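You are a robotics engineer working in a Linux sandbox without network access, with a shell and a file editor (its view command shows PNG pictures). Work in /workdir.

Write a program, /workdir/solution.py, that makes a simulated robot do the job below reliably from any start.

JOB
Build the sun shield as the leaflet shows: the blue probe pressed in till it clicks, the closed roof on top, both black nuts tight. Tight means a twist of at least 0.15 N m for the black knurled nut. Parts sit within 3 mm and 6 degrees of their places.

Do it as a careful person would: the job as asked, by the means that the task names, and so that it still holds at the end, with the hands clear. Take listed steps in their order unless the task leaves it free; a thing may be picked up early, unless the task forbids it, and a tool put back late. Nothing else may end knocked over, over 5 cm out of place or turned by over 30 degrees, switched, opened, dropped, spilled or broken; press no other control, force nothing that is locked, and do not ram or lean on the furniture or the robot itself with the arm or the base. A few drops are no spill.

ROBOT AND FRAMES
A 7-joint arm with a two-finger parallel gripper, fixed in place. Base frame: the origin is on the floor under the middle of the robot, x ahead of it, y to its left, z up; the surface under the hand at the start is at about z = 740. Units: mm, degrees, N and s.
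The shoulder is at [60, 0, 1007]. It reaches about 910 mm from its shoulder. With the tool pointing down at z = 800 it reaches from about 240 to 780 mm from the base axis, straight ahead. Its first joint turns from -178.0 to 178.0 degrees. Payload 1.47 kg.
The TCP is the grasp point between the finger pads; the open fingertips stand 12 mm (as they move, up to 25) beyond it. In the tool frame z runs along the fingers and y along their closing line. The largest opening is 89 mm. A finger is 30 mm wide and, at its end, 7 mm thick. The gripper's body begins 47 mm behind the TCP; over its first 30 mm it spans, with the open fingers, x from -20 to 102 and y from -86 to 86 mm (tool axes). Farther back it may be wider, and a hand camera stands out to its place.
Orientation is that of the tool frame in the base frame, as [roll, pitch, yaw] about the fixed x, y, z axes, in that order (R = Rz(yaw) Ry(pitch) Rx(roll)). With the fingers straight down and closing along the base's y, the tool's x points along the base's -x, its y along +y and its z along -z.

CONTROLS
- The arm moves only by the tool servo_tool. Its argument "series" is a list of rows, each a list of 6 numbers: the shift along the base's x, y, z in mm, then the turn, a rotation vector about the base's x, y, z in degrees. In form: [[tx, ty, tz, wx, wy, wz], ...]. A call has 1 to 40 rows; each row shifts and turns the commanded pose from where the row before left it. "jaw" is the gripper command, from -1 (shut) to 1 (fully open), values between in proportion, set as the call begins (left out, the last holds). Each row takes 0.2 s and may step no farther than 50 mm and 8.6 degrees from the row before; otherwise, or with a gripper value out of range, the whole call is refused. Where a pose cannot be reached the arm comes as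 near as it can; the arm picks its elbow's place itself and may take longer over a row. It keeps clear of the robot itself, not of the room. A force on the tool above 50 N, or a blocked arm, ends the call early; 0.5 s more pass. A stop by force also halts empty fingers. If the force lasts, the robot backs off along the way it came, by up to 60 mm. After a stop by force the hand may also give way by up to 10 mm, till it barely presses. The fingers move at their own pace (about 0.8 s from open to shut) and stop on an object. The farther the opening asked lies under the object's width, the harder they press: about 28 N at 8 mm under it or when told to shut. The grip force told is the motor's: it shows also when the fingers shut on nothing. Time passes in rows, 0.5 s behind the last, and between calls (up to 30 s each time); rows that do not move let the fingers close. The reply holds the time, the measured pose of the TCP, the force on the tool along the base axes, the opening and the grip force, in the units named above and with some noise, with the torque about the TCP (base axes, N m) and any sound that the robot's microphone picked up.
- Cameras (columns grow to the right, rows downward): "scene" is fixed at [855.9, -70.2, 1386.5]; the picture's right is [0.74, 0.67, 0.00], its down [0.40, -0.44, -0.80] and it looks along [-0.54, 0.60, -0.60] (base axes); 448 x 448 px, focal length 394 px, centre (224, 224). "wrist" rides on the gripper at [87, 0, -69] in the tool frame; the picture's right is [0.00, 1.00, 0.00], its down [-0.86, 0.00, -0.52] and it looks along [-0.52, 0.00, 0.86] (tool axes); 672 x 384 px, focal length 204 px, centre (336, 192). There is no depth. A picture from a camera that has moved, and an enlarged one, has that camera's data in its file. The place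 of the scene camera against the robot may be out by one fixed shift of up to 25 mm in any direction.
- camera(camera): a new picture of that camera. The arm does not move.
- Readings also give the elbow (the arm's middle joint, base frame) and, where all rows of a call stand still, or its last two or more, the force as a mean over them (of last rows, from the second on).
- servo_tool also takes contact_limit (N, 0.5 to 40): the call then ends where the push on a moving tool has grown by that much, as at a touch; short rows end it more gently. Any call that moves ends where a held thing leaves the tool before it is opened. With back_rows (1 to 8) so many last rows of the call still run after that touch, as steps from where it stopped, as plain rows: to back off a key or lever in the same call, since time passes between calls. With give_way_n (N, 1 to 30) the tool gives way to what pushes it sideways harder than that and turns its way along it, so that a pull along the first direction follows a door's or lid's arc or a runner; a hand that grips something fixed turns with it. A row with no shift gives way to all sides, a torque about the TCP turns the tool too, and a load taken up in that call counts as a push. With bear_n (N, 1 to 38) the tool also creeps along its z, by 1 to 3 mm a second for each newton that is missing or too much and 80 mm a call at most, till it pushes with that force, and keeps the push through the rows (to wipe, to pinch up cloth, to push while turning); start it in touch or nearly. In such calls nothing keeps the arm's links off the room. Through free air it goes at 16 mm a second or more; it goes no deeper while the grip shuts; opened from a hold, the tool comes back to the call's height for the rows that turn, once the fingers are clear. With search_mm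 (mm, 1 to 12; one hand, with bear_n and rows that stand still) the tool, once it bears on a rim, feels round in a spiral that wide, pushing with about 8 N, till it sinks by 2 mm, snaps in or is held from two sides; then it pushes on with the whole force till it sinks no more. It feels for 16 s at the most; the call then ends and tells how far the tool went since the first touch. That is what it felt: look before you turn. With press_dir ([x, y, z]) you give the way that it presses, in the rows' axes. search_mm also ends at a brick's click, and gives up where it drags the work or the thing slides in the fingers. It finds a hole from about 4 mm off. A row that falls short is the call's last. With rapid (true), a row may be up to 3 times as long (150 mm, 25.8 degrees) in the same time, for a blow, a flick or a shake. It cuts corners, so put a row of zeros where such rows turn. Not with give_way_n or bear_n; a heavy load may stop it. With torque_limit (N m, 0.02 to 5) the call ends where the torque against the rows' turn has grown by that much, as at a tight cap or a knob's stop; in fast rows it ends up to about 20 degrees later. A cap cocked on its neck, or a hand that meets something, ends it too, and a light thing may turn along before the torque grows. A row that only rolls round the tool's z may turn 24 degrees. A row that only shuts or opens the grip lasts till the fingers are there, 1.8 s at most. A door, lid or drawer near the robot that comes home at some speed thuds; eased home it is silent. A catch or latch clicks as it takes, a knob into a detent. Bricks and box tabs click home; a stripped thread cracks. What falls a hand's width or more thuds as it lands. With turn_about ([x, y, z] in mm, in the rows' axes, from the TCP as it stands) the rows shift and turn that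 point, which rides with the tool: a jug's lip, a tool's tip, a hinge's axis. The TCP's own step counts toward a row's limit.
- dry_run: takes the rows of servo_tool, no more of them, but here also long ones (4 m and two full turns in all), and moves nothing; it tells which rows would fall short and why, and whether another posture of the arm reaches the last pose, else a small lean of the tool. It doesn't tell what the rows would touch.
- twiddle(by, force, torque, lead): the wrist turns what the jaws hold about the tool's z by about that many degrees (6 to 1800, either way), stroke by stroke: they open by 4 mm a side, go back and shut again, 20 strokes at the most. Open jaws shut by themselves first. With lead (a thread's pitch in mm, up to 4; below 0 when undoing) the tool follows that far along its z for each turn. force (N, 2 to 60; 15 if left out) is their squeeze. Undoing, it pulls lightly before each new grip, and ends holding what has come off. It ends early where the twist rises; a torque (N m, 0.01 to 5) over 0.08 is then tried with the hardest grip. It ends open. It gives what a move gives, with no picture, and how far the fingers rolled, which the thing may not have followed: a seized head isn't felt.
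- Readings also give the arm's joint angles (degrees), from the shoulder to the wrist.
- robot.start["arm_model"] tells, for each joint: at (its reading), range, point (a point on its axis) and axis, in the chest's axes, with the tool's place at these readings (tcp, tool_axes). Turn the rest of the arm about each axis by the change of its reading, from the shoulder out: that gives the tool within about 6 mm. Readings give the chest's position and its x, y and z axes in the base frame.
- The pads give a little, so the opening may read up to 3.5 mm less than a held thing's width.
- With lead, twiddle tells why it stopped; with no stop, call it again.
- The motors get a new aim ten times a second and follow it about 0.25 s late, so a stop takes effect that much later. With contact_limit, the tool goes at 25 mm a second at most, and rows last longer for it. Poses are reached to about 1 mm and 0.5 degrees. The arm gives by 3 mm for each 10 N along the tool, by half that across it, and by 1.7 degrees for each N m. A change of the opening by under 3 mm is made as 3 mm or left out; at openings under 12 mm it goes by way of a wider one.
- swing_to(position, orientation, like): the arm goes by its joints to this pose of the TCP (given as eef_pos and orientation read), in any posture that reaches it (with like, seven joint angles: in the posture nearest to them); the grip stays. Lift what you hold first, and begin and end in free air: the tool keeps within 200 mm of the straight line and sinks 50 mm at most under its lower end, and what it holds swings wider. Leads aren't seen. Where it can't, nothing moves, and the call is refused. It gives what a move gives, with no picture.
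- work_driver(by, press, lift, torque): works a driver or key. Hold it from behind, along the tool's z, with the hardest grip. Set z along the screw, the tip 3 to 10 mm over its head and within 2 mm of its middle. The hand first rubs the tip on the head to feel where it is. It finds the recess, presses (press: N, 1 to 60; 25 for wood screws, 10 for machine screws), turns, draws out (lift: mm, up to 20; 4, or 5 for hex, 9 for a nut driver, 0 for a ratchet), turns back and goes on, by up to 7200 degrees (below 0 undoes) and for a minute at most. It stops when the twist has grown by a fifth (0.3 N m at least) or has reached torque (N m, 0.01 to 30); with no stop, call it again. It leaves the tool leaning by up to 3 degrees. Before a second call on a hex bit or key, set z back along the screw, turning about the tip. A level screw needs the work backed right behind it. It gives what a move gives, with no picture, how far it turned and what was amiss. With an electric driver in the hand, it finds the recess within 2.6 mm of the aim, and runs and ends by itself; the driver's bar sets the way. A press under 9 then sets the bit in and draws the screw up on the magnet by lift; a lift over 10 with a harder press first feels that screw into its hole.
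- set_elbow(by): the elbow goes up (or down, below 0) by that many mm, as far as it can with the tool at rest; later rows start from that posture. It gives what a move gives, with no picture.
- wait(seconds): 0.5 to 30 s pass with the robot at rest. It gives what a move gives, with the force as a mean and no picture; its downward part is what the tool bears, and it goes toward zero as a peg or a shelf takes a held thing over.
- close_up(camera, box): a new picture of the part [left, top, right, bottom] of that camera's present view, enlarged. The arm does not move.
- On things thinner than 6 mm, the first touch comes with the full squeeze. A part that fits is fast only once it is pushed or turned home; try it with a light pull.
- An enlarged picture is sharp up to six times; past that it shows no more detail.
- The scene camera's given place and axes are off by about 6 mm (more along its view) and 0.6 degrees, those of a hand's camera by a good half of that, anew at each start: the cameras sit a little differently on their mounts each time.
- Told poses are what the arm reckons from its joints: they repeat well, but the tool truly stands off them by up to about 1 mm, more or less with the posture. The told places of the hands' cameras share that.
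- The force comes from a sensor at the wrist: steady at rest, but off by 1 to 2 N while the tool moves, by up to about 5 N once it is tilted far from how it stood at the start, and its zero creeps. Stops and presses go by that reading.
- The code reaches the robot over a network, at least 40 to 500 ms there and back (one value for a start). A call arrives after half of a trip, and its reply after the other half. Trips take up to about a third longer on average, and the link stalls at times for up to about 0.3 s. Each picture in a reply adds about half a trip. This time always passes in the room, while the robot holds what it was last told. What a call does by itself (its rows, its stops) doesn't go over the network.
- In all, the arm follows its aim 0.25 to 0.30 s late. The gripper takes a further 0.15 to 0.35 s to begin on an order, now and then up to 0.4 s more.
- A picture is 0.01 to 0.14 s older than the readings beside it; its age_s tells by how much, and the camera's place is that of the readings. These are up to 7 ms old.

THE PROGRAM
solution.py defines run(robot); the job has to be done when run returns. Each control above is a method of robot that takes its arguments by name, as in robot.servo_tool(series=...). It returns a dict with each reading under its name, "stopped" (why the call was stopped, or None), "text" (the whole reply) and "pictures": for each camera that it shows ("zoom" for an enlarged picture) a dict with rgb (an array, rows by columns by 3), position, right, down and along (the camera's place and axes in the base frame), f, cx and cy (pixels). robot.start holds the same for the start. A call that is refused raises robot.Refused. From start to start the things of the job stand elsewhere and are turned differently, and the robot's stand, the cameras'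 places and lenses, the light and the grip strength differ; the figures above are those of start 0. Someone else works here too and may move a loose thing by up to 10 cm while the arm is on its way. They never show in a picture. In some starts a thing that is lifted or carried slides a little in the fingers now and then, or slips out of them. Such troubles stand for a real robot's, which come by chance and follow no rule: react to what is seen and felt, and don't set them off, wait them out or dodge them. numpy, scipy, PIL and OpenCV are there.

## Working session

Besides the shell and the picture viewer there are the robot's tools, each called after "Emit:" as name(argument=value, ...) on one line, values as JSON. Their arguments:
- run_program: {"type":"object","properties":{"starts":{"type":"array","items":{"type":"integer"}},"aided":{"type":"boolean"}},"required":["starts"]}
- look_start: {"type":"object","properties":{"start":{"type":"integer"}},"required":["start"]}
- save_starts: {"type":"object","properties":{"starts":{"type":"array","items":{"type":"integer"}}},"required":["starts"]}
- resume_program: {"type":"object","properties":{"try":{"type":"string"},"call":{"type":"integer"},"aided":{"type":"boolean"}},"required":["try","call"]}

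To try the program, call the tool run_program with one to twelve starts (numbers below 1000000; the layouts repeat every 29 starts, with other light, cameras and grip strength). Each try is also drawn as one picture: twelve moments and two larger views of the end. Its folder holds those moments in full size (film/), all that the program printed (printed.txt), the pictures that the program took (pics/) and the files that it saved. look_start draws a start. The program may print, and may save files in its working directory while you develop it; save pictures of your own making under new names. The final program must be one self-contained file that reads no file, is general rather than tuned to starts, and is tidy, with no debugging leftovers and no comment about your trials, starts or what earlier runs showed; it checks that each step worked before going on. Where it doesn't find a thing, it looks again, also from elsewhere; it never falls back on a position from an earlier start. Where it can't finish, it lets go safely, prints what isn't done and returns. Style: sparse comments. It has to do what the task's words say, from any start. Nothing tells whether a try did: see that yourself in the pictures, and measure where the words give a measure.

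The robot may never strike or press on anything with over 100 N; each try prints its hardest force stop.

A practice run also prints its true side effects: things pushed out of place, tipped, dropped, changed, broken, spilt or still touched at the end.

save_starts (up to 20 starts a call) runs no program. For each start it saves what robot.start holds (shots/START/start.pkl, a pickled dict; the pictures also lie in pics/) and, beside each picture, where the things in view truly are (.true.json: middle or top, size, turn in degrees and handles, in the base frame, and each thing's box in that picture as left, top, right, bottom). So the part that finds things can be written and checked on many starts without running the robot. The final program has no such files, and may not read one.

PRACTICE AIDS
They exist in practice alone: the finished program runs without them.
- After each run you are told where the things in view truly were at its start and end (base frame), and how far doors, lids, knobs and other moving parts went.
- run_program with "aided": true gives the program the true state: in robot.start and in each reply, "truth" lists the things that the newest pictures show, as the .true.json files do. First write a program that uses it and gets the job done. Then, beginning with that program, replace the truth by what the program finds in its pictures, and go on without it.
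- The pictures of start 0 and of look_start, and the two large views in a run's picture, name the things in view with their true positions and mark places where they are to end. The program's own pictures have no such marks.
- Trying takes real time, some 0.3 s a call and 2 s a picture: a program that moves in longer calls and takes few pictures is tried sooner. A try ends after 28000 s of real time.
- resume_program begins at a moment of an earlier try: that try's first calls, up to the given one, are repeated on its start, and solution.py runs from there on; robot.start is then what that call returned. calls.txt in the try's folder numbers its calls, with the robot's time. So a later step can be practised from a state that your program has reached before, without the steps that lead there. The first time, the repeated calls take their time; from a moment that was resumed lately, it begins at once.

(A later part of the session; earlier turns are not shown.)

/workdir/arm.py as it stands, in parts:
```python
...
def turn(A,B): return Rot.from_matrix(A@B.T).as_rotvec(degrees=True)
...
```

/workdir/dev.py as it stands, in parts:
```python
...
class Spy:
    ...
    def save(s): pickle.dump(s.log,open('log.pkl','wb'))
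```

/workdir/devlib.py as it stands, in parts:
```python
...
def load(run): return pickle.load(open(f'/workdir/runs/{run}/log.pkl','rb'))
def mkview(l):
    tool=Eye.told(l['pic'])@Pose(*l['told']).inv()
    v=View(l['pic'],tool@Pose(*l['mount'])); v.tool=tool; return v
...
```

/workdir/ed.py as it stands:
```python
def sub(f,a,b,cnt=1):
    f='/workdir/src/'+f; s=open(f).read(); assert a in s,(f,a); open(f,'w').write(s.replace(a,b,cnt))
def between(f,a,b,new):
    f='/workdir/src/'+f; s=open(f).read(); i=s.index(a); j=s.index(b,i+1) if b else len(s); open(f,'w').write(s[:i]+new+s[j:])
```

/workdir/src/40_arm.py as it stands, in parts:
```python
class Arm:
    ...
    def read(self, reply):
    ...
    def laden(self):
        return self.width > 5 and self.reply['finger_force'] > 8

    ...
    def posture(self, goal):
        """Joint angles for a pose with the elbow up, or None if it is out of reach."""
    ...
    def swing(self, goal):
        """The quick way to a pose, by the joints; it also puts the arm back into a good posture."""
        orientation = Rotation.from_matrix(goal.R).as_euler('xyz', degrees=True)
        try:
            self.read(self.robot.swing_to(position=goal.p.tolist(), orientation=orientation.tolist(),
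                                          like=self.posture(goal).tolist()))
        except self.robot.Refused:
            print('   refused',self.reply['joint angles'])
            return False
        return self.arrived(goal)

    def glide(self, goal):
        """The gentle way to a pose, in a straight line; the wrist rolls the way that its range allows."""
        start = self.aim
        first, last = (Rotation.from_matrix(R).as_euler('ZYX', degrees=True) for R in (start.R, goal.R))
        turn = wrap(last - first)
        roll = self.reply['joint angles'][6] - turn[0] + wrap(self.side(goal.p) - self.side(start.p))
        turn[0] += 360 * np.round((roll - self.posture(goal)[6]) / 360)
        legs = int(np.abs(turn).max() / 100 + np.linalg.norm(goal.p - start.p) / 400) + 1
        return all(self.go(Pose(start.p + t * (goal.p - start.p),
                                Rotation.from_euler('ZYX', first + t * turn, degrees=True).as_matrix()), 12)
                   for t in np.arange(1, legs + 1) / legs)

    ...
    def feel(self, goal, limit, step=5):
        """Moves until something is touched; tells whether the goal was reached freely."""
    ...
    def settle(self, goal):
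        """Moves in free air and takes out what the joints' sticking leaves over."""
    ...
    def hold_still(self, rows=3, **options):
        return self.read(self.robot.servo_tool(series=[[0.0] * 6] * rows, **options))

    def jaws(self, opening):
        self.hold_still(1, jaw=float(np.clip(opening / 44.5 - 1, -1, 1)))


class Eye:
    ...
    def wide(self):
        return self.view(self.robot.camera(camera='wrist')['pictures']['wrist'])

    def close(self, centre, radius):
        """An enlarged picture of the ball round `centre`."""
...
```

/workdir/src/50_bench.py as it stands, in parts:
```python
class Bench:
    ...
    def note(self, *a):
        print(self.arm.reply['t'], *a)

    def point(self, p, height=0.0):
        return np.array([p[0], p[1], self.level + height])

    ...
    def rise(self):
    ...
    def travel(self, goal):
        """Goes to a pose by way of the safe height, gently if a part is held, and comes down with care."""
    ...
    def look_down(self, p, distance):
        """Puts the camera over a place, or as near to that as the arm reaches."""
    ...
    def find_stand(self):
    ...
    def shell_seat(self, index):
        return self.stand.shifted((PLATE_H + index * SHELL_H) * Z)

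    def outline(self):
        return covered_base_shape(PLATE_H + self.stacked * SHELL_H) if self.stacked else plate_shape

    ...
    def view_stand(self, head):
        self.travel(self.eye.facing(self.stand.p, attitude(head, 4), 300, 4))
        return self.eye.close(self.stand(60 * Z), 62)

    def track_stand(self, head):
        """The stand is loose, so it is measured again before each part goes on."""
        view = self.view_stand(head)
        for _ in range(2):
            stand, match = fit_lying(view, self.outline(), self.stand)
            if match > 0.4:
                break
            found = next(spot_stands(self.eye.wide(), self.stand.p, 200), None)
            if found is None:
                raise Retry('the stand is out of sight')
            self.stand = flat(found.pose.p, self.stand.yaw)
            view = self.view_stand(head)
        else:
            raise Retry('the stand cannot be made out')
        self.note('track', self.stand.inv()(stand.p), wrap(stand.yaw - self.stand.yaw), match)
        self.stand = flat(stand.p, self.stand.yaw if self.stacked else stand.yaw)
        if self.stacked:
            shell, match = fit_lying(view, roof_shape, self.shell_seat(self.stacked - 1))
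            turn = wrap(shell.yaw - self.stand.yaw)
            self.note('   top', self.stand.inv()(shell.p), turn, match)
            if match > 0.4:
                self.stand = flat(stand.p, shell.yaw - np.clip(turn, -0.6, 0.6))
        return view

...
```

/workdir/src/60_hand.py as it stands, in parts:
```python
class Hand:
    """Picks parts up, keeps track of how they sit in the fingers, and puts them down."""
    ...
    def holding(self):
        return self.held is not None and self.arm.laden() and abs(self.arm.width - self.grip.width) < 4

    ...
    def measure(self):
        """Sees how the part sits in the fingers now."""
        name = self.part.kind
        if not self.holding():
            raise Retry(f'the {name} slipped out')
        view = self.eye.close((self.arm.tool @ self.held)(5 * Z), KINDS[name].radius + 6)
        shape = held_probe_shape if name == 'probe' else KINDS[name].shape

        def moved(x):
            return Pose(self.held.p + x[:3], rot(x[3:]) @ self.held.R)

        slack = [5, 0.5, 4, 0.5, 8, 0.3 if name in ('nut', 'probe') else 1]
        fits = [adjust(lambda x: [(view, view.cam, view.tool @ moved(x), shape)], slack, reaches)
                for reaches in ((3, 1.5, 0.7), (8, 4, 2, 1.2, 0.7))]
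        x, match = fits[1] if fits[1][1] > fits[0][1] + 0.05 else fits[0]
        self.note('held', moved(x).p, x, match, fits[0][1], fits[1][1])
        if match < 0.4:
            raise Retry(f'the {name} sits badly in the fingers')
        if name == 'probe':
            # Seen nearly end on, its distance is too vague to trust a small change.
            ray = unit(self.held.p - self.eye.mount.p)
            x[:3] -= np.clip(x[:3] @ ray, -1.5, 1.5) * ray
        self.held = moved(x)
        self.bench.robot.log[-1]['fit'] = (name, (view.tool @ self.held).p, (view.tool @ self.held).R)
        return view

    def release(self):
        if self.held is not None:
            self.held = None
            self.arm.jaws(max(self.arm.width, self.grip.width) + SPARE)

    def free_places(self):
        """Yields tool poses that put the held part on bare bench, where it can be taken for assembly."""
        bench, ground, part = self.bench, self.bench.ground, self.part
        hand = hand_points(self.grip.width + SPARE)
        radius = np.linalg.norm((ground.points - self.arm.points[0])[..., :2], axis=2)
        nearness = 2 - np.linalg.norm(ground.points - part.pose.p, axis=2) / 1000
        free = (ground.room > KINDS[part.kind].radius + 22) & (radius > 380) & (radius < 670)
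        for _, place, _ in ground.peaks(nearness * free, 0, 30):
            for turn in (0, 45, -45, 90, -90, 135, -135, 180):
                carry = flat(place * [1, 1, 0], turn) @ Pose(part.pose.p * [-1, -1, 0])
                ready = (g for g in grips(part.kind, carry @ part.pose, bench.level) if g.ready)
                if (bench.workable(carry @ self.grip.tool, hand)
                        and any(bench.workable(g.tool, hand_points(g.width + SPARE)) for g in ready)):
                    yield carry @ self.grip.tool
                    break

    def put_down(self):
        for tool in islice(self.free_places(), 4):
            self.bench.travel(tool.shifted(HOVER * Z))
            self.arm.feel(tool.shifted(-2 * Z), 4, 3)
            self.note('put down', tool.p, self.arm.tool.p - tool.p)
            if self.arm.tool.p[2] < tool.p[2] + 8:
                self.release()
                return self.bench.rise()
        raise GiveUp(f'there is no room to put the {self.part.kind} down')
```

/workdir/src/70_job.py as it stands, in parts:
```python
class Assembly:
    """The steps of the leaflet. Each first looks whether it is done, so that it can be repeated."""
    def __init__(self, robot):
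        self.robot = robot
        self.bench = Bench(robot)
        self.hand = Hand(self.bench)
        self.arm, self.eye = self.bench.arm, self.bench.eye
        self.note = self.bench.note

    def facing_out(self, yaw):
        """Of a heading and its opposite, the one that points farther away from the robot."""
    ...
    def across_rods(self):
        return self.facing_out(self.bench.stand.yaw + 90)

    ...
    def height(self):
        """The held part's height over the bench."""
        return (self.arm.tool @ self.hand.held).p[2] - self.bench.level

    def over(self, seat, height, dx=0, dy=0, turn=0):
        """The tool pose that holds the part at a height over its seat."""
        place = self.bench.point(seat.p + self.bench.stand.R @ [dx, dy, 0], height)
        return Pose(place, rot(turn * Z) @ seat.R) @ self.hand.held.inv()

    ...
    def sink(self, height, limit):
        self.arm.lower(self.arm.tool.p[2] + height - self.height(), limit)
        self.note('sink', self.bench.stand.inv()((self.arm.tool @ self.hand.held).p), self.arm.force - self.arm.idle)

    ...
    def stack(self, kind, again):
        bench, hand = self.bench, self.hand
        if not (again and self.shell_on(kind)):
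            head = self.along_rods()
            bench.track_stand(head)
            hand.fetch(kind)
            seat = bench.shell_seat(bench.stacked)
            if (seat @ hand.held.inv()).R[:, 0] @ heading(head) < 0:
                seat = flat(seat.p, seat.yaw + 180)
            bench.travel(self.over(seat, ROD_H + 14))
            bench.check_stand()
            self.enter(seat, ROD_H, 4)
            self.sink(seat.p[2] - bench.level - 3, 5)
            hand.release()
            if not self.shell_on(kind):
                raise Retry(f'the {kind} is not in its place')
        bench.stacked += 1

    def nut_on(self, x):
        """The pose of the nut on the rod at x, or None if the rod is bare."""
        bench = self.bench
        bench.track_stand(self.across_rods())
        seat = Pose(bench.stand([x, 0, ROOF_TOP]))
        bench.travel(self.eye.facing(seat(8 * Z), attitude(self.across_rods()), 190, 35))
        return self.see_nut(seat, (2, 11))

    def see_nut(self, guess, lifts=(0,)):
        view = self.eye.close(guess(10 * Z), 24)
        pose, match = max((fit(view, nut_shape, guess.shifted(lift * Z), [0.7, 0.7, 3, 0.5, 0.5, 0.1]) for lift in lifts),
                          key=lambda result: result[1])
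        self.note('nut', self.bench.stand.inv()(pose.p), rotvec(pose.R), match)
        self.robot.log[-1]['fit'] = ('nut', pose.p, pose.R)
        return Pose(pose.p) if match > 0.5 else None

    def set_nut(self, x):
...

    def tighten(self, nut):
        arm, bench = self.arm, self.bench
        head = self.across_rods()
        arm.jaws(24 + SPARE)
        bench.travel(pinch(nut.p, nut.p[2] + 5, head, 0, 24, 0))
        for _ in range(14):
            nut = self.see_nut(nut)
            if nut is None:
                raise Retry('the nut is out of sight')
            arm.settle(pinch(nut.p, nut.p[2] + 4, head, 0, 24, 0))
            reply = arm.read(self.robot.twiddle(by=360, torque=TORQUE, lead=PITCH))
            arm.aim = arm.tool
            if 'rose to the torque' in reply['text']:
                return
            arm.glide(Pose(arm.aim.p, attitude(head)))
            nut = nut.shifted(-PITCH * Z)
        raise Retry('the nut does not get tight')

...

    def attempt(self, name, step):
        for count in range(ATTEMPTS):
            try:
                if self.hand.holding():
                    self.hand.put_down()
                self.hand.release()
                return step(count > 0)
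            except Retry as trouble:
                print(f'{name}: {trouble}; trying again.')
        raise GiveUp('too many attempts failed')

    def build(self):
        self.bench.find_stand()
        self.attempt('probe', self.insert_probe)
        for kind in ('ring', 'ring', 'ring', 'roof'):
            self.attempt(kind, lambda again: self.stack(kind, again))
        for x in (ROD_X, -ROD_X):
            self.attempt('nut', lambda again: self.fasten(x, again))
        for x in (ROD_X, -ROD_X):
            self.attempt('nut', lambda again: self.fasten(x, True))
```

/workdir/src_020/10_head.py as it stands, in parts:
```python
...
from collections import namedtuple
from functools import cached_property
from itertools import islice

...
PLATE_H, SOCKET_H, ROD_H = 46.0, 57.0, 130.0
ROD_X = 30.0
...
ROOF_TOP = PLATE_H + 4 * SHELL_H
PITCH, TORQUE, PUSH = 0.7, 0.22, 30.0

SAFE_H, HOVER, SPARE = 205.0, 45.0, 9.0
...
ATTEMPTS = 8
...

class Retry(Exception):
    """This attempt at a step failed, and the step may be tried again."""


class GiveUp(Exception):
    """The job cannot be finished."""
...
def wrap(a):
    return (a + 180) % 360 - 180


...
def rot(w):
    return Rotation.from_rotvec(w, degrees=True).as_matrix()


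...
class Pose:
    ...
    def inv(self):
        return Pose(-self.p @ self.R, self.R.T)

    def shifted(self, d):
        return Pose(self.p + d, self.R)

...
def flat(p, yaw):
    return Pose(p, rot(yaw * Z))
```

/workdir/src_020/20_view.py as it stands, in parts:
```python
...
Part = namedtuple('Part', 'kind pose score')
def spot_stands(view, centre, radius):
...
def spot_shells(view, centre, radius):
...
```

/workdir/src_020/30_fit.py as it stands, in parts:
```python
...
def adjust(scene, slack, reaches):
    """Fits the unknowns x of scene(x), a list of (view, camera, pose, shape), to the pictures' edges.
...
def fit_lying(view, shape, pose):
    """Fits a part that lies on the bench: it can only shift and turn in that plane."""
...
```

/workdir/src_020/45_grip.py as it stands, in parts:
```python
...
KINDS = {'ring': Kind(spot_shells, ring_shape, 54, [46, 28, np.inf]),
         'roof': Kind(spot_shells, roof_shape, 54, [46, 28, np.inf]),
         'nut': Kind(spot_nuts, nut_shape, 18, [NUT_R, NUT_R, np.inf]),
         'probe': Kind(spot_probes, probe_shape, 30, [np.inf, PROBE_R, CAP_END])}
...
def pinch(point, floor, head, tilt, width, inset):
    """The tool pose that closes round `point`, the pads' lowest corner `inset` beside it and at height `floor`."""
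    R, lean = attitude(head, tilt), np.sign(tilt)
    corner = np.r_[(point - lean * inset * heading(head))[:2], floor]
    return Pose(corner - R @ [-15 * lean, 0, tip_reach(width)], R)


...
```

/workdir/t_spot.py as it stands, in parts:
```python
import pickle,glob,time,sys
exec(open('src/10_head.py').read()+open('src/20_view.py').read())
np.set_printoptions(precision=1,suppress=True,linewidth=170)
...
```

```bash
cd /workdir && cp -r src src_021 && cat > e1.py <<'EOF'
from ed import *
sub('10_head.py',"PITCH, TORQUE, PUSH = 0.7, 0.22, 30.0","PITCH, PUSH = 0.7, 30.0\nBITE, TIGHT, BEAR = 0.13, 0.32, 8.0")
sub('10_head.py',"\n\n\nclass Retry","""
# How far a held part may have slid down in the fingers, and tipped.
SLIDES = [(0, 0), (4, -2), (8, -5), (12, -8), (16, -12), (4, 4), (8, 6), (0, -8), (0, 8)]


class Retry""")
between('60_hand.py',"        def moved(x):\n            return Pose(self.held.p + x[:3]","        if name == 'probe':\n            # Seen","""        slack = [5, 0.5, 4, 0.5, 8, 0.3 if name in ('nut', 'probe') else 1]

        def moved(x):
            return Pose(self.held.p + x[:3], rot(x[3:]) @ self.held.R)

        def fitted(drop, tip, reaches):
            seed = np.array([0, 0, drop, 0, tip, 0])
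            x, match = adjust(lambda x: [(view, view.cam, view.tool @ moved(seed + x), shape)], slack, reaches)
            return match * (np.abs(seed + x)[0] < 12), seed + x

        match, x = fitted(0, 0, (3, 1.5, 0.7))
        other = max((fitted(*slide, (5, 2.5, 1.2, 0.7)) for slide in SLIDES), key=lambda result: result[0])
        self.note('held', self.held.p, x, match, other[1], other[0])
        if other[0] > match + 0.05:
            match, x = other
        if match < (0.4 if name == 'nut' else 0.55):
            raise Retry(f'the {name} sits badly in the fingers')
""")
sub('60_hand.py',"shape = held_probe_shape if name == 'probe' else KINDS[name].shape\n\n        slack","shape = held_probe_shape if name == 'probe' else KINDS[name].shape\n        slack")
between('60_hand.py',"    def release(self):","    def free_places","""    def release(self):
        if self.held is not None or self.arm.laden():
            self.held = None
            self.arm.jaws(max(self.arm.width, self.grip.width if self.grip else 0) + SPARE)

""")
between('50_bench.py',"    def track_stand(self, head):","        self.note('track'","""    def recover_stand(self):
        self.look_down(self.stand.p, 420)
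        view = self.eye.wide()
        guesses = list(spot_shells(view, self.shell_seat(self.stacked - 1).p, 160)) if self.stacked else []
        for guess in guesses + list(spot_stands(view, self.stand.p, 160)):
            yaw = self.stand.yaw + (guess.pose.yaw - self.stand.yaw + 90) % 180 - 90
            stand = flat(self.point(guess.pose.p), yaw)
            stand, match = fit_lying(self.eye.close(stand(30 * Z), 70), self.outline(), stand)
            self.note('recover', stand.p, stand.yaw, match)
            if match > 0.3:
                self.stand = flat(stand.p, yaw if self.stacked else stand.yaw)
                return
        raise Retry('the stand is out of sight')

    def track_stand(self, head):
        \"\"\"The stand is loose, so it is measured again before each part goes on.\"\"\"
        for _ in range(2):
            view = self.view_stand(head)
            stand, match = fit_lying(view, self.outline(), self.stand)
            if match > 0.4 or (match > 0.2 and np.linalg.norm(stand.p - self.stand.p) < 1.5):
                break
            self.recover_stand()
        else:
            raise Retry('the stand cannot be made out')
""")
sub('70_job.py',"""            self.sink(seat.p[2] - bench.level - 3, 5)
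""","""            self.sink(seat.p[2] - bench.level - 3, 5)
            if self.height() > seat.p[2] - bench.level + 8:
                raise Retry(f'the {kind} does not go down')
""")
between('70_job.py',"    def tighten(self, nut):","    def attempt","""    def tighten(self, grip):
        \"\"\"Turns until the nut withstands the full twist. Bearing down keeps the loose stand from turning along.\"\"\"
        arm, turned = self.arm, 0
        for _ in range(5):
            # The knurl has eight flats, which grip best.
            arm.settle(Pose(grip.p, rot(-(turned % 45) * Z) @ grip.R))
            arm.jaws(0)
            if not arm.laden():
                raise Retry('the fingers missed the nut')
            arm.hold_still(bear_n=BEAR)
            start = arm.tool
            reply = arm.read(self.robot.servo_tool(series=[[0, 0, 0, 0, 0, -3]] * 20, bear_n=BEAR, torque_limit=TIGHT))
            arm.aim = arm.tool
            stroke = wrap(start.yaw - arm.tool.yaw)
            arm.jaws(24 + SPARE)
            self.note('stroke', stroke, arm.tool.p - grip.p, reply['stopped'])
            if 'torque grew' in reply['text'] and stroke < 8:
                return True
            turned += stroke
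        return False

    def screw(self, nut):
        arm, bench = self.arm, self.bench
        head = self.across_rods()
        arm.jaws(24 + SPARE)
        bench.travel(pinch(nut.p, nut.p[2] + 5, head, 0, 24, 0))
        bites = nut.p[2] < bench.level + ROOF_TOP + 1 and self.tightened
        for _ in range(16):
            nut = self.see_nut(nut)
            if nut is None:
                raise Retry('the nut is out of sight')
            grip = pinch(nut.p, nut.p[2] + 4, head, 0, 24, 0)
            if bites and self.tighten(grip):
                return
            arm.settle(grip)
            bites = 'rose to the torque' in arm.read(self.robot.twiddle(by=360, torque=BITE, lead=PITCH))['text']
            arm.aim = arm.tool
            arm.glide(Pose(arm.aim.p, grip.R))
            nut = nut.shifted(-PITCH * Z)
        raise Retry('the nut does not get tight')

    def fasten(self, x, again):
        nut = self.nut_on(x) if again else None
        if nut is None:
            self.set_nut(x)
            nut = self.nut_on(x)
        if nut is None:
            raise Retry('the nut is not on its rod')
        self.screw(nut)
        nut = self.nut_on(x)
        if nut is None or nut.p[2] > self.bench.level + ROOF_TOP + 2:
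            raise Retry('the nut is not down on the roof')

""")
sub('70_job.py',"        self.note = self.bench.note\n","        self.note = self.bench.note\n        self.tightened = False\n")
sub('70_job.py',"""        for x in (ROD_X, -ROD_X):
            self.attempt('nut', lambda again: self.fasten(x, True))""","""        self.tightened = True
        for x in (ROD_X, -ROD_X):
            self.attempt('nut', lambda again: self.fasten(x, True))""")
sub('50_bench.py',"print(self.arm.reply['t'], *a)","print(self.arm.reply['t'], *a, file=self.robot.out, flush=True)")
EOF
python3 e1.py && sh mk.sh && cat > t_meas.py <<'EOF'
from devlib import *
import re,time
runs=sys.argv[1:]
for run in runs:
    L=load(run)
    P=[l for l in open(f'runs/{run}/printed.txt') if ' held ' in l]
    M=[(i,l) for i,l in enumerate(L) if 'measure' in l['tag'] and 'fit' in l]
    for (i,l),line_ in zip(M,P):
        name,p,R=l['fit']; v=mkview(l)
        a=re.findall(r'\[([^\]]*)\]',line_); x=np.array(a[1].split(),float)
        got=v.tool.inv()@Pose(p,R); prior=Pose(got.p-x[:3],rot(x[3:]).T@got.R)
        class A: pass
        h=Hand.__new__(Hand); h.held=prior; h.part=Part(name,None,1); h.holding=lambda:True
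        h.eye=A(); h.eye.close=lambda *a:v; h.eye.mount=Pose(*l['mount']); h.arm=A(); h.arm.tool=v.tool
        h.bench=A(); h.bench.robot=A(); h.bench.robot.log=[{}]; out=[]; h.note=lambda *a:out.append(a)
        t=time.time()
        try: h.measure()
        except Retry as e: print(run,i,e)
        mid={'probe':3.5,'nut':7,'ring':9,'roof':9}[name]
        c=(v.tool@h.held)(mid*Z); T=min((np.array(t['centre']) for t in l['truth']),key=lambda q:np.linalg.norm(q-c))
        d=h.held.p-got.p
        if np.abs(d).max()>0.4 or np.abs(x[:3]).max()>2: print(run,i,name,'old',x,'new',h.held.p-prior.p,'m',np.round([out[0][3],out[0][5]],2),'err',c-T,round(time.time()-t,2))
EOF
python3 t_meas.py $(ls runs | grep "^02[01]")
```

```text
020_start0 27 probe old [ 0.39  0.01 -0.78  0.01 -0.53  0.01] new [-0.12 -0.01 -0.24] m [0.88 0.89] err [ 0.17  0.77 -0.37] 0.21
020_start0 28 probe old [ 0.6   0.01 -0.62  0.01  0.08  0.01] new [ 0.11 -0.   -0.1 ] m [0.86 0.86] err [ 0.18  0.77 -0.24] 0.21
020_start1 27 probe old [-0.1  -0.17  1.2  -0.06  0.69 -0.04] new [ 0.34 -0.19  0.72] m [0.84 0.88] err [-1.23 -1.25  1.9 ] 0.22
020_start1 28 probe old [-0.56  0.04  0.58 -0.07 -0.05 -0.05] new [-0.03  0.02 -0.01] m [0.85 0.85] err [-1.29 -1.23  2.12] 0.23
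020_start10 28 probe old [ 0.43  0.   -0.47  0.01  0.01  0.01] new [0.01 0.   0.01] m [0.87 0.87] err [ 0.19 -0.82 -0.32] 0.21
020_start11 21 probe old [ 0.22  0.1  -0.81  0.01 -0.17  0.01] new [-0.29  0.1  -0.26] m [0.82 0.82] err [ 0.75 -0.95 -0.89] 0.21
020_start11 22 probe old [ 0.37  0.   -0.42 -0.01 -0.11 -0.01] new [-0.01  0.   -0.01] m [0.83 0.83] err [ 0.59 -1.01 -0.52] 0.2
020_start4 27 probe old [ 0.65  0.42 -0.2   0.06 -0.42  0.04] new [0.25 0.41 0.24] m [0.88 0.89] err [-0.56  0.44 -1.11] 0.2
020_start4 28 probe old [ 0.42  0.05 -0.48 -0.02 -0.05 -0.01] new [-0.01  0.04 -0.01] m [0.86 0.86] err [-0.52  0.43 -1.05] 0.22
020_start5 22 probe old [-0.46 -0.03  0.45 -0.03 -0.19 -0.02] new [-0.03 -0.02 -0.02] m [0.83 0.83] err [-0.29 -1.43  2.1 ] 0.21
020_start6 21 probe old [-0.17 -0.63 -0.97 -0.03  0.59 -0.02] new [-0.58 -0.62 -0.52] m [0.87 0.88] err [ 0.36 -0.83 -0.67] 0.23
020_start6 22 probe old [ 0.45 -0.06 -0.52  0.07 -0.    0.04] new [-0.02 -0.05 -0.01] m [0.87 0.87] err [ 0.27 -0.66 -0.33] 0.21
020_start6 32 ring old [-5.6   0.58 10.85  0.1  -7.49  0.05] new [0.41 0.54 5.58] m [0.26 0.79] err [ 0.51 -0.1   1.44] 0.28
020_start7 72 ring old [-0.38 -0.25  5.53  0.05 -2.65 -0.14] new [-0.49 -0.24  5.64] m [0.39 0.81] err [ 1.03 -1.01  2.44] 0.26
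021_start1 27 probe old [-1.13 -0.13  2.51 -0.01  2.26 -0.01] new [-1.01 -0.14  2.38] m [0.87 0.87] err [-0.15 -0.96  1.33] 0.2
021_start1 39 ring old [-19.12   0.41  19.88   0.06  -5.32  -0.09] new [-0.67 -0.31  6.44] m [0.32 0.81] err [ 0.63  0.38 -0.52] 0.24
021_start1 50 ring old [-1.44  0.42  4.5   0.03 -1.95 -0.38] new [-1.44  0.42  4.5 ] m [0.79 0.79] err [ 0.13  0.85 -0.55] 0.23
021_start29 27 probe old [ 0.91 -0.02 -0.39  0.05 -1.32  0.03] new [ 0.44 -0.02  0.16] m [0.84 0.84] err [ 0.31 -1.43 -1.17] 0.23
021_start29 28 probe old [ 0.61 -0.01 -0.61  0.03  0.38  0.02] new [ 0.12 -0.01 -0.05] m [0.85 0.86] err [ 0.14 -1.42 -1.17] 0.21
021_start29 79 nut old [ 0.13 -0.64  1.22 -0.05  4.36 -0.01] new [-0.05 -0.68  2.28] m [0.54 0.6 ] err [-0.64 -1.2  -2.21] 0.24
021_start3 21 probe old [ 1.03 -0.07  0.09 -0.06 -0.16 -0.04] new [ 0.6  -0.08  0.55] m [0.87 0.87] err [-0.28 -0.33 -0.3 ] 0.2
021_start34 21 probe old [ 0.7  -0.37 -0.43 -0.01 -0.06 -0.  ] new [ 0.17 -0.36  0.15] m [0.88 0.88] err [-0.42 -0.55 -1.3 ] 0.21
021_start34 22 probe old [ 0.51 -0.02 -0.57  0.01 -0.03  0.01] new [-0.01 -0.02 -0.01] m [0.87 0.87] err [-0.33 -0.52 -1.17] 0.21
021_start34 71 roof old [-3.17  0.21  5.11  0.08  0.46  0.27] new [0.02 0.26 4.32] m [0.61 0.84] err [ 0.19 -0.06  0.22] 0.25
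021_start34 72 roof old [ 3.16  0.05 -0.76  0.06 -2.67  0.02] new [ 3.11  0.05 -0.72] m [0.6  0.84] err [ 0.76 -0.35  0.98] 0.24
021_start35 21 probe old [ 0.61  0.02 -0.42  0.01 -0.37  0.01] new [0.13 0.02 0.12] m [0.79 0.79] err [ 0.25 -1.04 -1.34] 0.21
021_start35 22 probe old [ 0.49 -0.   -0.55  0.02  0.02  0.02] new [0. 0. 0.] m [0.84 0.84] err [ 0.28 -1.02 -1.25] 0.21
021_start35 33 ring old [ 0.18  0.19  5.51  0.27 -3.29  0.1 ] new [0.15 0.19 5.53] m [0.39 0.81] err [-0.04 -0.26  0.62] 0.28
021_start37 40 ring old [-0.7  -1.46  2.66 -0.24 -0.83 -0.19] new [-0.7  -1.46  2.66] m [0.77 0.77] err [0.43 0.03 1.18] 0.26
021_start37 50 ring old [-0.2   0.59  5.17  0.06 -2.76 -0.06] new [-0.27  0.59  5.24] m [0.4  0.79] err [0.2  0.43 1.2 ] 0.25
021_start40 53 ring old [-1.33  0.59  7.18  0.08 -5.61  0.12] new [-1.24  0.59  7.15] m [0.59 0.72] err [-0.17  0.11  0.38] 0.27
021_start40 73 nut old [-2.27 -0.35  0.4  -0.09 -0.06  0.  ] new [-2.27 -0.35  0.4 ] m [0.78 0.8 ] err [-0.59  0.07 -0.74] 0.22
021_start7 27 probe old [ 0.08 -0.54 -0.92 -0.08 -0.3  -0.06] new [-0.41 -0.55 -0.37] m [0.82 0.82] err [ 1.38 -0.33  1.34] 0.21
021_start7 28 probe old [ 0.38 -0.01 -0.47 -0.01 -0.12 -0.  ] new [-0.02 -0.02 -0.02] m [0.83 0.83] err [ 1.32 -0.22  0.67] 0.2
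021_start9 27 probe old [-0.63 -0.09  0.6  -0.1  -0.43 -0.07] new [-0.13 -0.1   0.08] m [0.93 0.93] err [-0.77  0.82  3.67] 0.21
021_start9 28 probe old [-0.69  0.02  0.69 -0.06 -0.1  -0.04] new [-0.26  0.01  0.25] m [0.91 0.92] err [-0.62  0.86  3.78] 0.2
```

```bash
cd /workdir && cat > e2.py <<'EOF'
from ed import *
sub('70_job.py',"        self.tightened = False\n","")
sub('70_job.py',"bites = nut.p[2] < bench.level + ROOF_TOP + 1 and self.tightened","bites = False")
sub('70_job.py',"bench.travel(self.over(seat, ROD_H + 14))","bench.travel(self.over(seat, ROD_H + 19))",2)
between('70_job.py',"    def attempt(self",None,'''    def steps(self):
        return [('finding the stand', lambda again: self.bench.find_stand()),
                ('the probe', self.insert_probe),
                ('the first ring', partial(self.stack, 'ring')),
                ('the second ring', partial(self.stack, 'ring')),
                ('the third ring', partial(self.stack, 'ring')),
                ('the roof', partial(self.stack, 'roof')),
                ('the first nut', partial(self.fasten, ROD_X)),
                ('the second nut', partial(self.fasten, -ROD_X)),
                # Each nut takes some load off the other.
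                ('checking the first nut', lambda again: self.fasten(ROD_X, True)),
                ('checking the second nut', lambda again: self.fasten(-ROD_X, True))]

    def attempt(self, name, step):
        for count in range(ATTEMPTS):
            try:
                self.hand.empty()
                return step(count > 0)
            except (Retry, self.robot.Refused) as trouble:
                print(f'Trouble with {name}: {trouble}.')
        raise GiveUp('too many attempts failed')

    def withdraw(self):
        for action in (self.hand.empty, self.hand.set_down_here, self.bench.rise):
            with suppress(Retry, GiveUp, self.robot.Refused):
                action()


def run(robot):
    job = Assembly(robot)
    steps = job.steps()
    try:
        while steps:
            job.attempt(*steps[0])
            del steps[0]
        print('The sun shield is built.')
    except GiveUp as reason:
        print(f'Stopped, as {reason}. Not done: {", ".join(name for name, _ in steps)}.')
    job.withdraw()
''')
sub('10_head.py',"from functools import cached_property\nfrom itertools import islice","from contextlib import suppress\nfrom functools import cached_property, partial\nfrom itertools import islice")
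between('60_hand.py',"    def put_down(self):",None,'''    def put_down(self):
        for tool in [*islice(self.free_places(), 4), self.grip.tool]:
            self.bench.travel(tool.shifted(HOVER * Z))
            self.arm.feel(tool.shifted(-2 * Z), 4, 3)
            self.note('put down', tool.p, self.arm.tool.p - tool.p)
            if self.arm.tool.p[2] < tool.p[2] + 14:
                self.release()
                return self.bench.rise()
        raise GiveUp(f'there is no room to put the {self.part.kind} down')

    def set_down_here(self):
        if self.holding():
            self.arm.feel(Pose(np.r_[self.arm.aim.p[:2], self.grip.tool.p[2]], self.arm.aim.R), 4)
        self.release()

    def empty(self):
        if self.holding():
            self.put_down()
        self.release()
''')
sub('40_arm.py',"            print('   refused',self.reply['joint angles'])\n","")
sub('40_arm.py',"""        start = self.aim
        first, last""","""        start, angles = self.aim, self.posture(goal)
        first, last""")
sub('40_arm.py',"        turn[0] += 360 * np.round((roll - self.posture(goal)[6]) / 360)","        turn[0] += 360 * np.round((roll - (0 if angles is None else angles[6])) / 360)")
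EOF
python3 e2.py; cat > exp.py <<'EOF'
final_run=run
def run(robot):
    spy=Spy(robot); init=Assembly.__init__
    def hook(self,r): init(self,r); spy.job=self
    Assembly.__init__=hook
    try: final_run(spy)
    finally:
        Assembly.__init__=init; spy.save()
EOF
sh mk.sh
```

```text
(no output)
```

Emit:
run_program(starts=[1,34,35,58,60,62,63,64,66,67,68,69], aided=true)

```text
start 1: the program ran to its end; ended at 1243 s after 570 calls; force stops 0; side effects: none; picture: runs/026_start1/film.png
truly, at the start (base frame, mm): white louvre ring middle [211.0, 359.0, 749.0], turned -71.0 degrees; white louvre ring middle [292.0, 587.0, 749.0], turned -5.0 degrees; white louvre ring middle [453.0, 534.0, 749.0], turned -106.0 degrees; white shield roof middle [480.0, 381.0, 749.0], turned -175.0 degrees; blue air probe middle [386.0, 338.0, 747.0], turned 167.0 degrees; black knurled nut middle [380.0, 238.0, 747.0], turned 150.0 degrees; black knurled nut middle [440.0, 295.0, 747.0], turned -71.0 degrees; wooden probe holder middle [327.0, 260.0, 747.0], turned -45.0 degrees; shield stand middle [313.0, 423.0, 805.0], turned -45.0 degrees
truly, at the end (base frame, mm): white louvre ring middle [312.0, 424.0, 795.0], turned -45.0 degrees; white louvre ring middle [312.0, 423.0, 813.0], turned 134.0 degrees; white louvre ring middle [312.0, 423.0, 831.0], turned -46.0 degrees; white shield roof middle [312.0, 423.0, 849.0], turned -46.0 degrees; black knurled nut middle [290.0, 444.0, 865.0], turned 119.0 degrees; black knurled nut middle [333.0, 402.0, 865.0], turned -127.0 degrees; shield stand middle [311.0, 423.0, 805.0], turned -45.0 degrees; wooden probe holder middle [327.0, 260.0, 747.0], turned -45.0 degrees; shield leaflet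 middle [570.0, 688.0, 873.0], turned -48.0 degrees; scrap tray middle [223.0, 753.0, 754.0], turned -45.0 degrees
Trouble with the roof: the roof has moved.
The sun shield is built.

start 34: the program ran to its end; ended at 1217 s after 486 calls; force stops 0; side effects: none; picture: runs/026_start34/film.png
truly, at the start (base frame, mm): white louvre ring middle [207.0, 510.0, 749.0], turned -42.0 degrees; white louvre ring middle [315.0, 550.0, 749.0], turned 57.0 degrees; white louvre ring middle [307.0, 330.0, 749.0], turned -44.0 degrees; white shield roof middle [479.0, 520.0, 749.0], turned 38.0 degrees; blue air probe middle [547.0, 332.0, 747.0], turned -21.0 degrees; black knurled nut middle [269.0, 433.0, 747.0], turned -58.0 degrees; black knurled nut middle [524.0, 290.0, 747.0], turned 140.0 degrees; shield stand middle [419.0, 387.0, 805.0], turned -45.0 degrees; wooden probe holder middle [433.0, 225.0, 747.0], turned -45.0 degrees; shield leaflet middle [665.0, 651.0, 873.0], turned -49.0 degrees
truly, at the end (base frame, mm): white louvre ring middle [419.0, 389.0, 831.0], turned -47.0 degrees; white louvre ring middle [419.0, 390.0, 813.0], turned 133.0 degrees; white louvre ring middle [418.0, 389.0, 795.0], turned -47.0 degrees; white shield roof middle [419.0, 389.0, 849.0], turned 133.0 degrees; black knurled nut middle [398.0, 412.0, 865.0], turned 171.0 degrees; black knurled nut middle [439.0, 368.0, 865.0], turned 77.0 degrees; shield stand middle [418.0, 390.0, 805.0], turned -47.0 degrees; wooden probe holder middle [433.0, 225.0, 747.0], turned -45.0 degrees; shield leaflet middle [665.0, 651.0, 873.0], turned -49.0 degrees; scrap tray middle [329.0, 718.0, 754.0], turned -45.0 degrees
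Trouble with the probe: the probe has moved.
The sun shield is built.

start 35: the program ran to its end; ended at 1126 s after 533 calls; force stops 0; side effects: none; picture: runs/026_start35/film.png
truly, at the start (base frame, mm): white louvre ring middle [395.0, 248.0, 749.0], turned 111.0 degrees; white louvre ring middle [578.0, 457.0, 749.0], turned 139.0 degrees; white louvre ring middle [380.0, 446.0, 749.0], turned -94.0 degrees; white shield roof middle [691.0, 314.0, 749.0], turned 10.0 degrees; blue air probe middle [509.0, 73.0, 747.0], turned -1.0 degrees; black knurled nut middle [342.0, 356.0, 747.0], turned -28.0 degrees; black knurled nut middle [556.0, 222.0, 747.0], turned -61.0 degrees; wooden probe holder middle [503.0, 154.0, 747.0], turned -45.0 degrees; shield stand middle [489.0, 317.0, 805.0], turned -45.0 degrees
truly, at the end (base frame, mm): white louvre ring middle [489.0, 317.0, 795.0], turned -46.0 degrees; white louvre ring middle [490.0, 317.0, 831.0], turned 134.0 degrees; white louvre ring middle [490.0, 316.0, 813.0], turned 134.0 degrees; white shield roof middle [490.0, 317.0, 849.0], turned -46.0 degrees; black knurled nut middle [469.0, 339.0, 865.0], turned -85.0 degrees; black knurled nut middle [511.0, 296.0, 865.0], turned -30.0 degrees; shield stand middle [490.0, 317.0, 805.0], turned -46.0 degrees; wooden probe holder middle [503.0, 154.0, 747.0], turned -45.0 degrees; shield leaflet middle [736.0, 573.0, 873.0], turned -44.0 degrees; scrap tray middle [400.0, 647.0, 754.0], turned -45.0 degrees
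Trouble with the second ring: the ring has moved.
The sun shield is built.

start 58: the program ran to its end; ended at 1169 s after 497 calls; force stops 0; side effects: none; picture: runs/026_start58/film.png
truly, at the start (base frame, mm): white louvre ring middle [195.0, 510.0, 749.0], turned 85.0 degrees; white louvre ring middle [402.0, 599.0, 749.0], turned 79.0 degrees; white louvre ring middle [517.0, 552.0, 749.0], turned -158.0 degrees; white shield roof middle [622.0, 389.0, 749.0], turned -67.0 degrees; blue air probe middle [417.0, 307.0, 747.0], turned 98.0 degrees; black knurled nut middle [255.0, 412.0, 747.0], turned -58.0 degrees; black knurled nut middle [504.0, 341.0, 747.0], turned 129.0 degrees; wooden probe holder middle [468.0, 260.0, 747.0], turned -45.0 degrees; shield stand middle [454.0, 423.0, 805.0], turned -45.0 degrees
truly, at the end (base frame, mm): white louvre ring middle [454.0, 423.0, 831.0], turned 132.0 degrees; white louvre ring middle [454.0, 423.0, 813.0], turned 132.0 degrees; white louvre ring middle [453.0, 424.0, 795.0], turned -48.0 degrees; white shield roof middle [454.0, 423.0, 849.0], turned -48.0 degrees; black knurled nut middle [433.0, 445.0, 865.0], turned -140.0 degrees; black knurled nut middle [473.0, 400.0, 865.0], turned 42.0 degrees; shield stand middle [453.0, 423.0, 805.0], turned -48.0 degrees; wooden probe holder middle [468.0, 260.0, 747.0], turned -45.0 degrees; shield leaflet middle [707.0, 684.0, 873.0], turned -42.0 degrees; scrap tray middle [364.0, 753.0, 754.0], turned -45.0 degrees
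The sun shield is built.

start 60: the program ran to its end; ended at 1052 s after 474 calls; force stops 0; side effects: none; picture: runs/026_start60/film.png
truly, at the start (base frame, mm): white louvre ring middle [140.0, 420.0, 749.0], turned 149.0 degrees; white louvre ring middle [180.0, 601.0, 749.0], turned 70.0 degrees; white louvre ring middle [450.0, 487.0, 749.0], turned 133.0 degrees; white shield roof middle [214.0, 306.0, 749.0], turned 105.0 degrees; blue air probe middle [458.0, 304.0, 747.0], turned 105.0 degrees; black knurled nut middle [224.0, 503.0, 747.0], turned -131.0 degrees; black knurled nut middle [397.0, 223.0, 747.0], turned -155.0 degrees; wooden probe holder middle [327.0, 260.0, 747.0], turned -45.0 degrees; shield stand middle [313.0, 423.0, 805.0], turned -45.0 degrees
truly, at the end (base frame, mm): white louvre ring middle [309.0, 424.0, 813.0], turned 130.0 degrees; white louvre ring middle [309.0, 424.0, 831.0], turned 130.0 degrees; white louvre ring middle [309.0, 424.0, 795.0], turned 130.0 degrees; white shield roof middle [309.0, 424.0, 849.0], turned 130.0 degrees; black knurled nut middle [329.0, 400.0, 865.0], turned 86.0 degrees; black knurled nut middle [290.0, 446.0, 865.0], turned 141.0 degrees; shield stand middle [309.0, 423.0, 805.0], turned -50.0 degrees; wooden probe holder middle [327.0, 260.0, 747.0], turned -45.0 degrees; shield leaflet middle [550.0, 691.0, 873.0], turned -46.0 degrees; scrap tray middle [223.0, 753.0, 754.0], turned -45.0 degrees
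Trouble with the third ring: the ring has moved.
The sun shield is built.

start 62: the program ran to its end; ended at 1253 s after 588 calls; force stops 0; side effects: none; picture: runs/026_start62/film.png
truly, at the start (base frame, mm): white louvre ring middle [154.0, 549.0, 749.0], turned 116.0 degrees; white louvre ring middle [282.0, 622.0, 749.0], turned 169.0 degrees; white louvre ring middle [312.0, 385.0, 749.0], turned -136.0 degrees; white shield roof middle [502.0, 590.0, 749.0], turned -134.0 degrees; blue air probe middle [238.0, 509.0, 747.0], turned -120.0 degrees; black knurled nut middle [349.0, 305.0, 747.0], turned 117.0 degrees; black knurled nut middle [475.0, 422.0, 747.0], turned 11.0 degrees; shield stand middle [383.0, 494.0, 805.0], turned -45.0 degrees; wooden probe holder middle [397.0, 331.0, 747.0], turned -45.0 degrees
truly, at the end (base frame, mm): white louvre ring middle [376.0, 496.0, 831.0], turned 125.0 degrees; white louvre ring middle [376.0, 496.0, 813.0], turned -55.0 degrees; white louvre ring middle [376.0, 496.0, 795.0], turned -55.0 degrees; white shield roof middle [376.0, 496.0, 849.0], turned -55.0 degrees; black knurled nut middle [359.0, 520.0, 865.0], turned 50.0 degrees; black knurled nut middle [394.0, 471.0, 865.0], turned 14.0 degrees; shield stand middle [376.0, 495.0, 805.0], turned -55.0 degrees; wooden probe holder middle [397.0, 331.0, 747.0], turned -45.0 degrees; scrap tray middle [293.0, 824.0, 754.0], turned -45.0 degrees; shield leaflet middle [645.0, 769.0, 873.0], turned -43.0 degrees
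The sun shield is built.

start 63: the program ran to its end; ended at 1153 s after 488 calls; force stops 0; side effects: none; picture: runs/026_start63/film.png
truly, at the start (base frame, mm): white louvre ring middle [207.0, 510.0, 749.0], turned -42.0 degrees; white louvre ring middle [315.0, 550.0, 749.0], turned 57.0 degrees; white louvre ring middle [307.0, 330.0, 749.0], turned -44.0 degrees; white shield roof middle [479.0, 520.0, 749.0], turned 38.0 degrees; blue air probe middle [547.0, 332.0, 747.0], turned -21.0 degrees; black knurled nut middle [269.0, 433.0, 747.0], turned -58.0 degrees; black knurled nut middle [524.0, 290.0, 747.0], turned 140.0 degrees; shield stand middle [419.0, 387.0, 805.0], turned -45.0 degrees; scrap tray middle [329.0, 718.0, 754.0], turned -45.0 degrees; wooden probe holder middle [433.0, 225.0, 747.0], turned -45.0 degrees; black clamp knob middle [212.0, 834.0, 849.0], turned -45.0 degrees; green cell middle [212.0, 810.0, 790.0], turned -45.0 degrees; orange battery cover middle [212.0, 834.0, 829.0], turned -45.0 degrees
truly, at the end (base frame, mm): white louvre ring middle [419.0, 390.0, 831.0], turned -51.0 degrees; white louvre ring middle [419.0, 390.0, 813.0], turned 129.0 degrees; white louvre ring middle [419.0, 389.0, 795.0], turned -50.0 degrees; white shield roof middle [419.0, 390.0, 849.0], turned 129.0 degrees; black knurled nut middle [400.0, 413.0, 865.0], turned -141.0 degrees; black knurled nut middle [438.0, 367.0, 865.0], turned 91.0 degrees; shield stand middle [419.0, 390.0, 805.0], turned -50.0 degrees; wooden probe holder middle [433.0, 225.0, 747.0], turned -45.0 degrees; shield leaflet middle [665.0, 651.0, 873.0], turned -49.0 degrees; scrap tray middle [329.0, 718.0, 754.0], turned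 -45.0 degrees
The sun shield is built.

start 64: the program ran to its end; ended at 1157 s after 522 calls; force stops 0; side effects: none; picture: runs/026_start64/film.png
truly, at the start (base frame, mm): white louvre ring middle [395.0, 248.0, 749.0], turned 111.0 degrees; white louvre ring middle [578.0, 457.0, 749.0], turned 139.0 degrees; white louvre ring middle [380.0, 446.0, 749.0], turned -94.0 degrees; white shield roof middle [691.0, 314.0, 749.0], turned 10.0 degrees; blue air probe middle [509.0, 73.0, 747.0], turned -1.0 degrees; black knurled nut middle [342.0, 356.0, 747.0], turned -28.0 degrees; black knurled nut middle [556.0, 222.0, 747.0], turned -61.0 degrees; shield stand middle [489.0, 317.0, 805.0], turned -45.0 degrees; wooden probe holder middle [503.0, 154.0, 747.0], turned -45.0 degrees; scrap tray middle [400.0, 647.0, 754.0], turned -45.0 degrees
truly, at the end (base frame, mm): white louvre ring middle [490.0, 318.0, 795.0], turned -52.0 degrees; white louvre ring middle [489.0, 318.0, 813.0], turned 127.0 degrees; white louvre ring middle [490.0, 318.0, 831.0], turned 128.0 degrees; white shield roof middle [489.0, 318.0, 849.0], turned -52.0 degrees; black knurled nut middle [471.0, 342.0, 865.0], turned -96.0 degrees; black knurled nut middle [508.0, 294.0, 865.0], turned -35.0 degrees; shield stand middle [489.0, 318.0, 805.0], turned -52.0 degrees; wooden probe holder middle [503.0, 154.0, 747.0], turned -45.0 degrees; shield leaflet middle [736.0, 573.0, 873.0], turned -44.0 degrees; scrap tray middle [400.0, 647.0, 754.0], turned -45.0 degrees
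Trouble with the first nut: a move fell short.
The sun shield is built.

start 66: the program ran to its end; ended at 985 s after 576 calls; force stops 0; side effects: none; picture: runs/026_start66/film.png
truly, at the start (base frame, mm): white louvre ring middle [283.0, 480.0, 749.0], turned -78.0 degrees; white louvre ring middle [584.0, 545.0, 749.0], turned 169.0 degrees; white louvre ring middle [331.0, 658.0, 749.0], turned 89.0 degrees; white shield roof middle [541.0, 407.0, 749.0], turned 157.0 degrees; blue air probe middle [644.0, 403.0, 747.0], turned -71.0 degrees; black knurled nut middle [552.0, 633.0, 747.0], turned -87.0 degrees; black knurled nut middle [561.0, 302.0, 747.0], turned 7.0 degrees; wooden probe holder middle [468.0, 331.0, 747.0], turned -45.0 degrees; shield stand middle [454.0, 494.0, 805.0], turned -45.0 degrees
truly, at the end (base frame, mm): white louvre ring middle [454.0, 493.0, 795.0], turned -46.0 degrees; white louvre ring middle [454.0, 492.0, 831.0], turned -46.0 degrees; white louvre ring middle [454.0, 493.0, 813.0], turned 134.0 degrees; white shield roof middle [454.0, 492.0, 849.0], turned 134.0 degrees; black knurled nut middle [483.0, 482.0, 861.0], turned -61.0 degrees; black knurled nut middle [472.0, 468.0, 872.0], turned 5.0 degrees
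Trouble with the first ring: the ring has moved.
Trouble with the first nut: the nut is not on its rod.
Trouble with the first nut: the nut did not find its way in.
Trouble with the first nut: a move fell short.
Trouble with the first nut: the nut is not on its rod.
Stopped, as no loose nut was found. Not done: the first nut, the second nut, checking the first nut, checking the second nut.

start 67: the program ran to its end; ended at 467 s after 249 calls; force stops 0; side effects: sh louvre on the floor; picture: runs/026_start67/film.png
truly, at the start (base frame, mm): white louvre ring middle [193.0, 586.0, 749.0], turned 62.0 degrees; white louvre ring middle [348.0, 640.0, 749.0], turned 42.0 degrees; white louvre ring middle [529.0, 475.0, 749.0], turned 29.0 degrees; white shield roof middle [308.0, 373.0, 749.0], turned 84.0 degrees; blue air probe middle [463.0, 573.0, 747.0], turned 3.0 degrees; black knurled nut middle [444.0, 306.0, 747.0], turned -36.0 degrees; black knurled nut middle [489.0, 393.0, 747.0], turned -43.0 degrees; shield stand middle [383.0, 494.0, 805.0], turned -45.0 degrees; wooden probe holder middle [397.0, 331.0, 747.0], turned -45.0 degrees
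truly, at the end (base frame, mm): white louvre ring middle [384.0, 493.0, 813.0], turned 135.0 degrees; white louvre ring middle [384.0, 493.0, 795.0], turned 135.0 degrees; white louvre ring middle [442.0, -79.0, 9.0], turned 171.0 degrees; white shield roof middle [308.0, 373.0, 749.0], turned 84.0 degrees; blue air probe middle [383.0, 494.0, 811.0], turned -153.0 degrees; black knurled nut middle [444.0, 306.0, 747.0], turned -36.0 degrees; black knurled nut middle [489.0, 393.0, 747.0], turned -43.0 degrees
Trouble with the first ring: it slipped out of the fingers.
Trouble with the second ring: it slipped out of the fingers.
Trouble with the second ring: it slipped out of the fingers.
Stopped, as no loose ring was found. Not done: the third ring, the roof, the first nut, the second nut, checking the first nut, checking the second nut.

start 68: the program ran to its end; ended at 1014 s after 519 calls; force stops 0; side effects: none; picture: runs/026_start68/film.png
truly, at the start (base frame, mm): white louvre ring middle [203.0, 457.0, 749.0], turned 141.0 degrees; white louvre ring middle [244.0, 309.0, 749.0], turned 92.0 degrees; white louvre ring middle [340.0, 551.0, 749.0], turned -131.0 degrees; white shield roof middle [449.0, 480.0, 749.0], turned 126.0 degrees; blue air probe middle [447.0, 260.0, 747.0], turned 140.0 degrees; black knurled nut middle [509.0, 318.0, 747.0], turned -101.0 degrees; black knurled nut middle [460.0, 338.0, 747.0], turned 143.0 degrees; shield stand middle [348.0, 387.0, 805.0], turned -45.0 degrees; wooden probe holder middle [362.0, 225.0, 747.0], turned -45.0 degrees; shield leaflet middle [616.0, 665.0, 873.0], turned -45.0 degrees
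truly, at the end (base frame, mm): white louvre ring middle [347.0, 389.0, 813.0], turned 137.0 degrees; white louvre ring middle [347.0, 389.0, 795.0], turned 137.0 degrees; white louvre ring middle [347.0, 390.0, 831.0], turned -43.0 degrees; white shield roof middle [347.0, 390.0, 849.0], turned 137.0 degrees; black knurled nut middle [325.0, 409.0, 865.0], turned -158.0 degrees; black knurled nut middle [369.0, 369.0, 865.0], turned 76.0 degrees; shield stand middle [347.0, 389.0, 805.0], turned -43.0 degrees; wooden probe holder middle [362.0, 225.0, 747.0], turned -45.0 degrees; scrap tray middle [258.0, 718.0, 754.0], turned -45.0 degrees; shield leaflet middle [616.0, 665.0, 873.0], turned -45.0 degrees
Trouble with the probe: it slipped out of the fingers.
The sun shield is built.

start 69: the program ran to its end; ended at 1312 s after 530 calls; force stops 0; side effects: none; picture: runs/026_start69/film.png
truly, at the start (base frame, mm): white louvre ring middle [290.0, 303.0, 749.0], turned 135.0 degrees; white louvre ring middle [268.0, 583.0, 749.0], turned 54.0 degrees; white louvre ring middle [208.0, 409.0, 749.0], turned 16.0 degrees; white shield roof middle [568.0, 335.0, 749.0], turned -11.0 degrees; blue air probe middle [351.0, 324.0, 747.0], turned 147.0 degrees; black knurled nut middle [489.0, 170.0, 747.0], turned 172.0 degrees; black knurled nut middle [310.0, 461.0, 747.0], turned -66.0 degrees
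truly, at the end (base frame, mm): white louvre ring middle [414.0, 389.0, 795.0], turned 127.0 degrees; white louvre ring middle [414.0, 389.0, 831.0], turned 127.0 degrees; white louvre ring middle [414.0, 390.0, 813.0], turned 127.0 degrees; white shield roof middle [414.0, 389.0, 849.0], turned 127.0 degrees; black knurled nut middle [396.0, 413.0, 865.0], turned 90.0 degrees; black knurled nut middle [432.0, 365.0, 865.0], turned -149.0 degrees; shield stand middle [414.0, 389.0, 805.0], turned -53.0 degrees; wooden probe holder middle [433.0, 225.0, 747.0], turned -45.0 degrees; scrap tray middle [329.0, 718.0, 754.0], turned -45.0 degrees; shield leaflet middle [685.0, 667.0, 873.0], turned -43.0 degrees
The sun shield is built.
```

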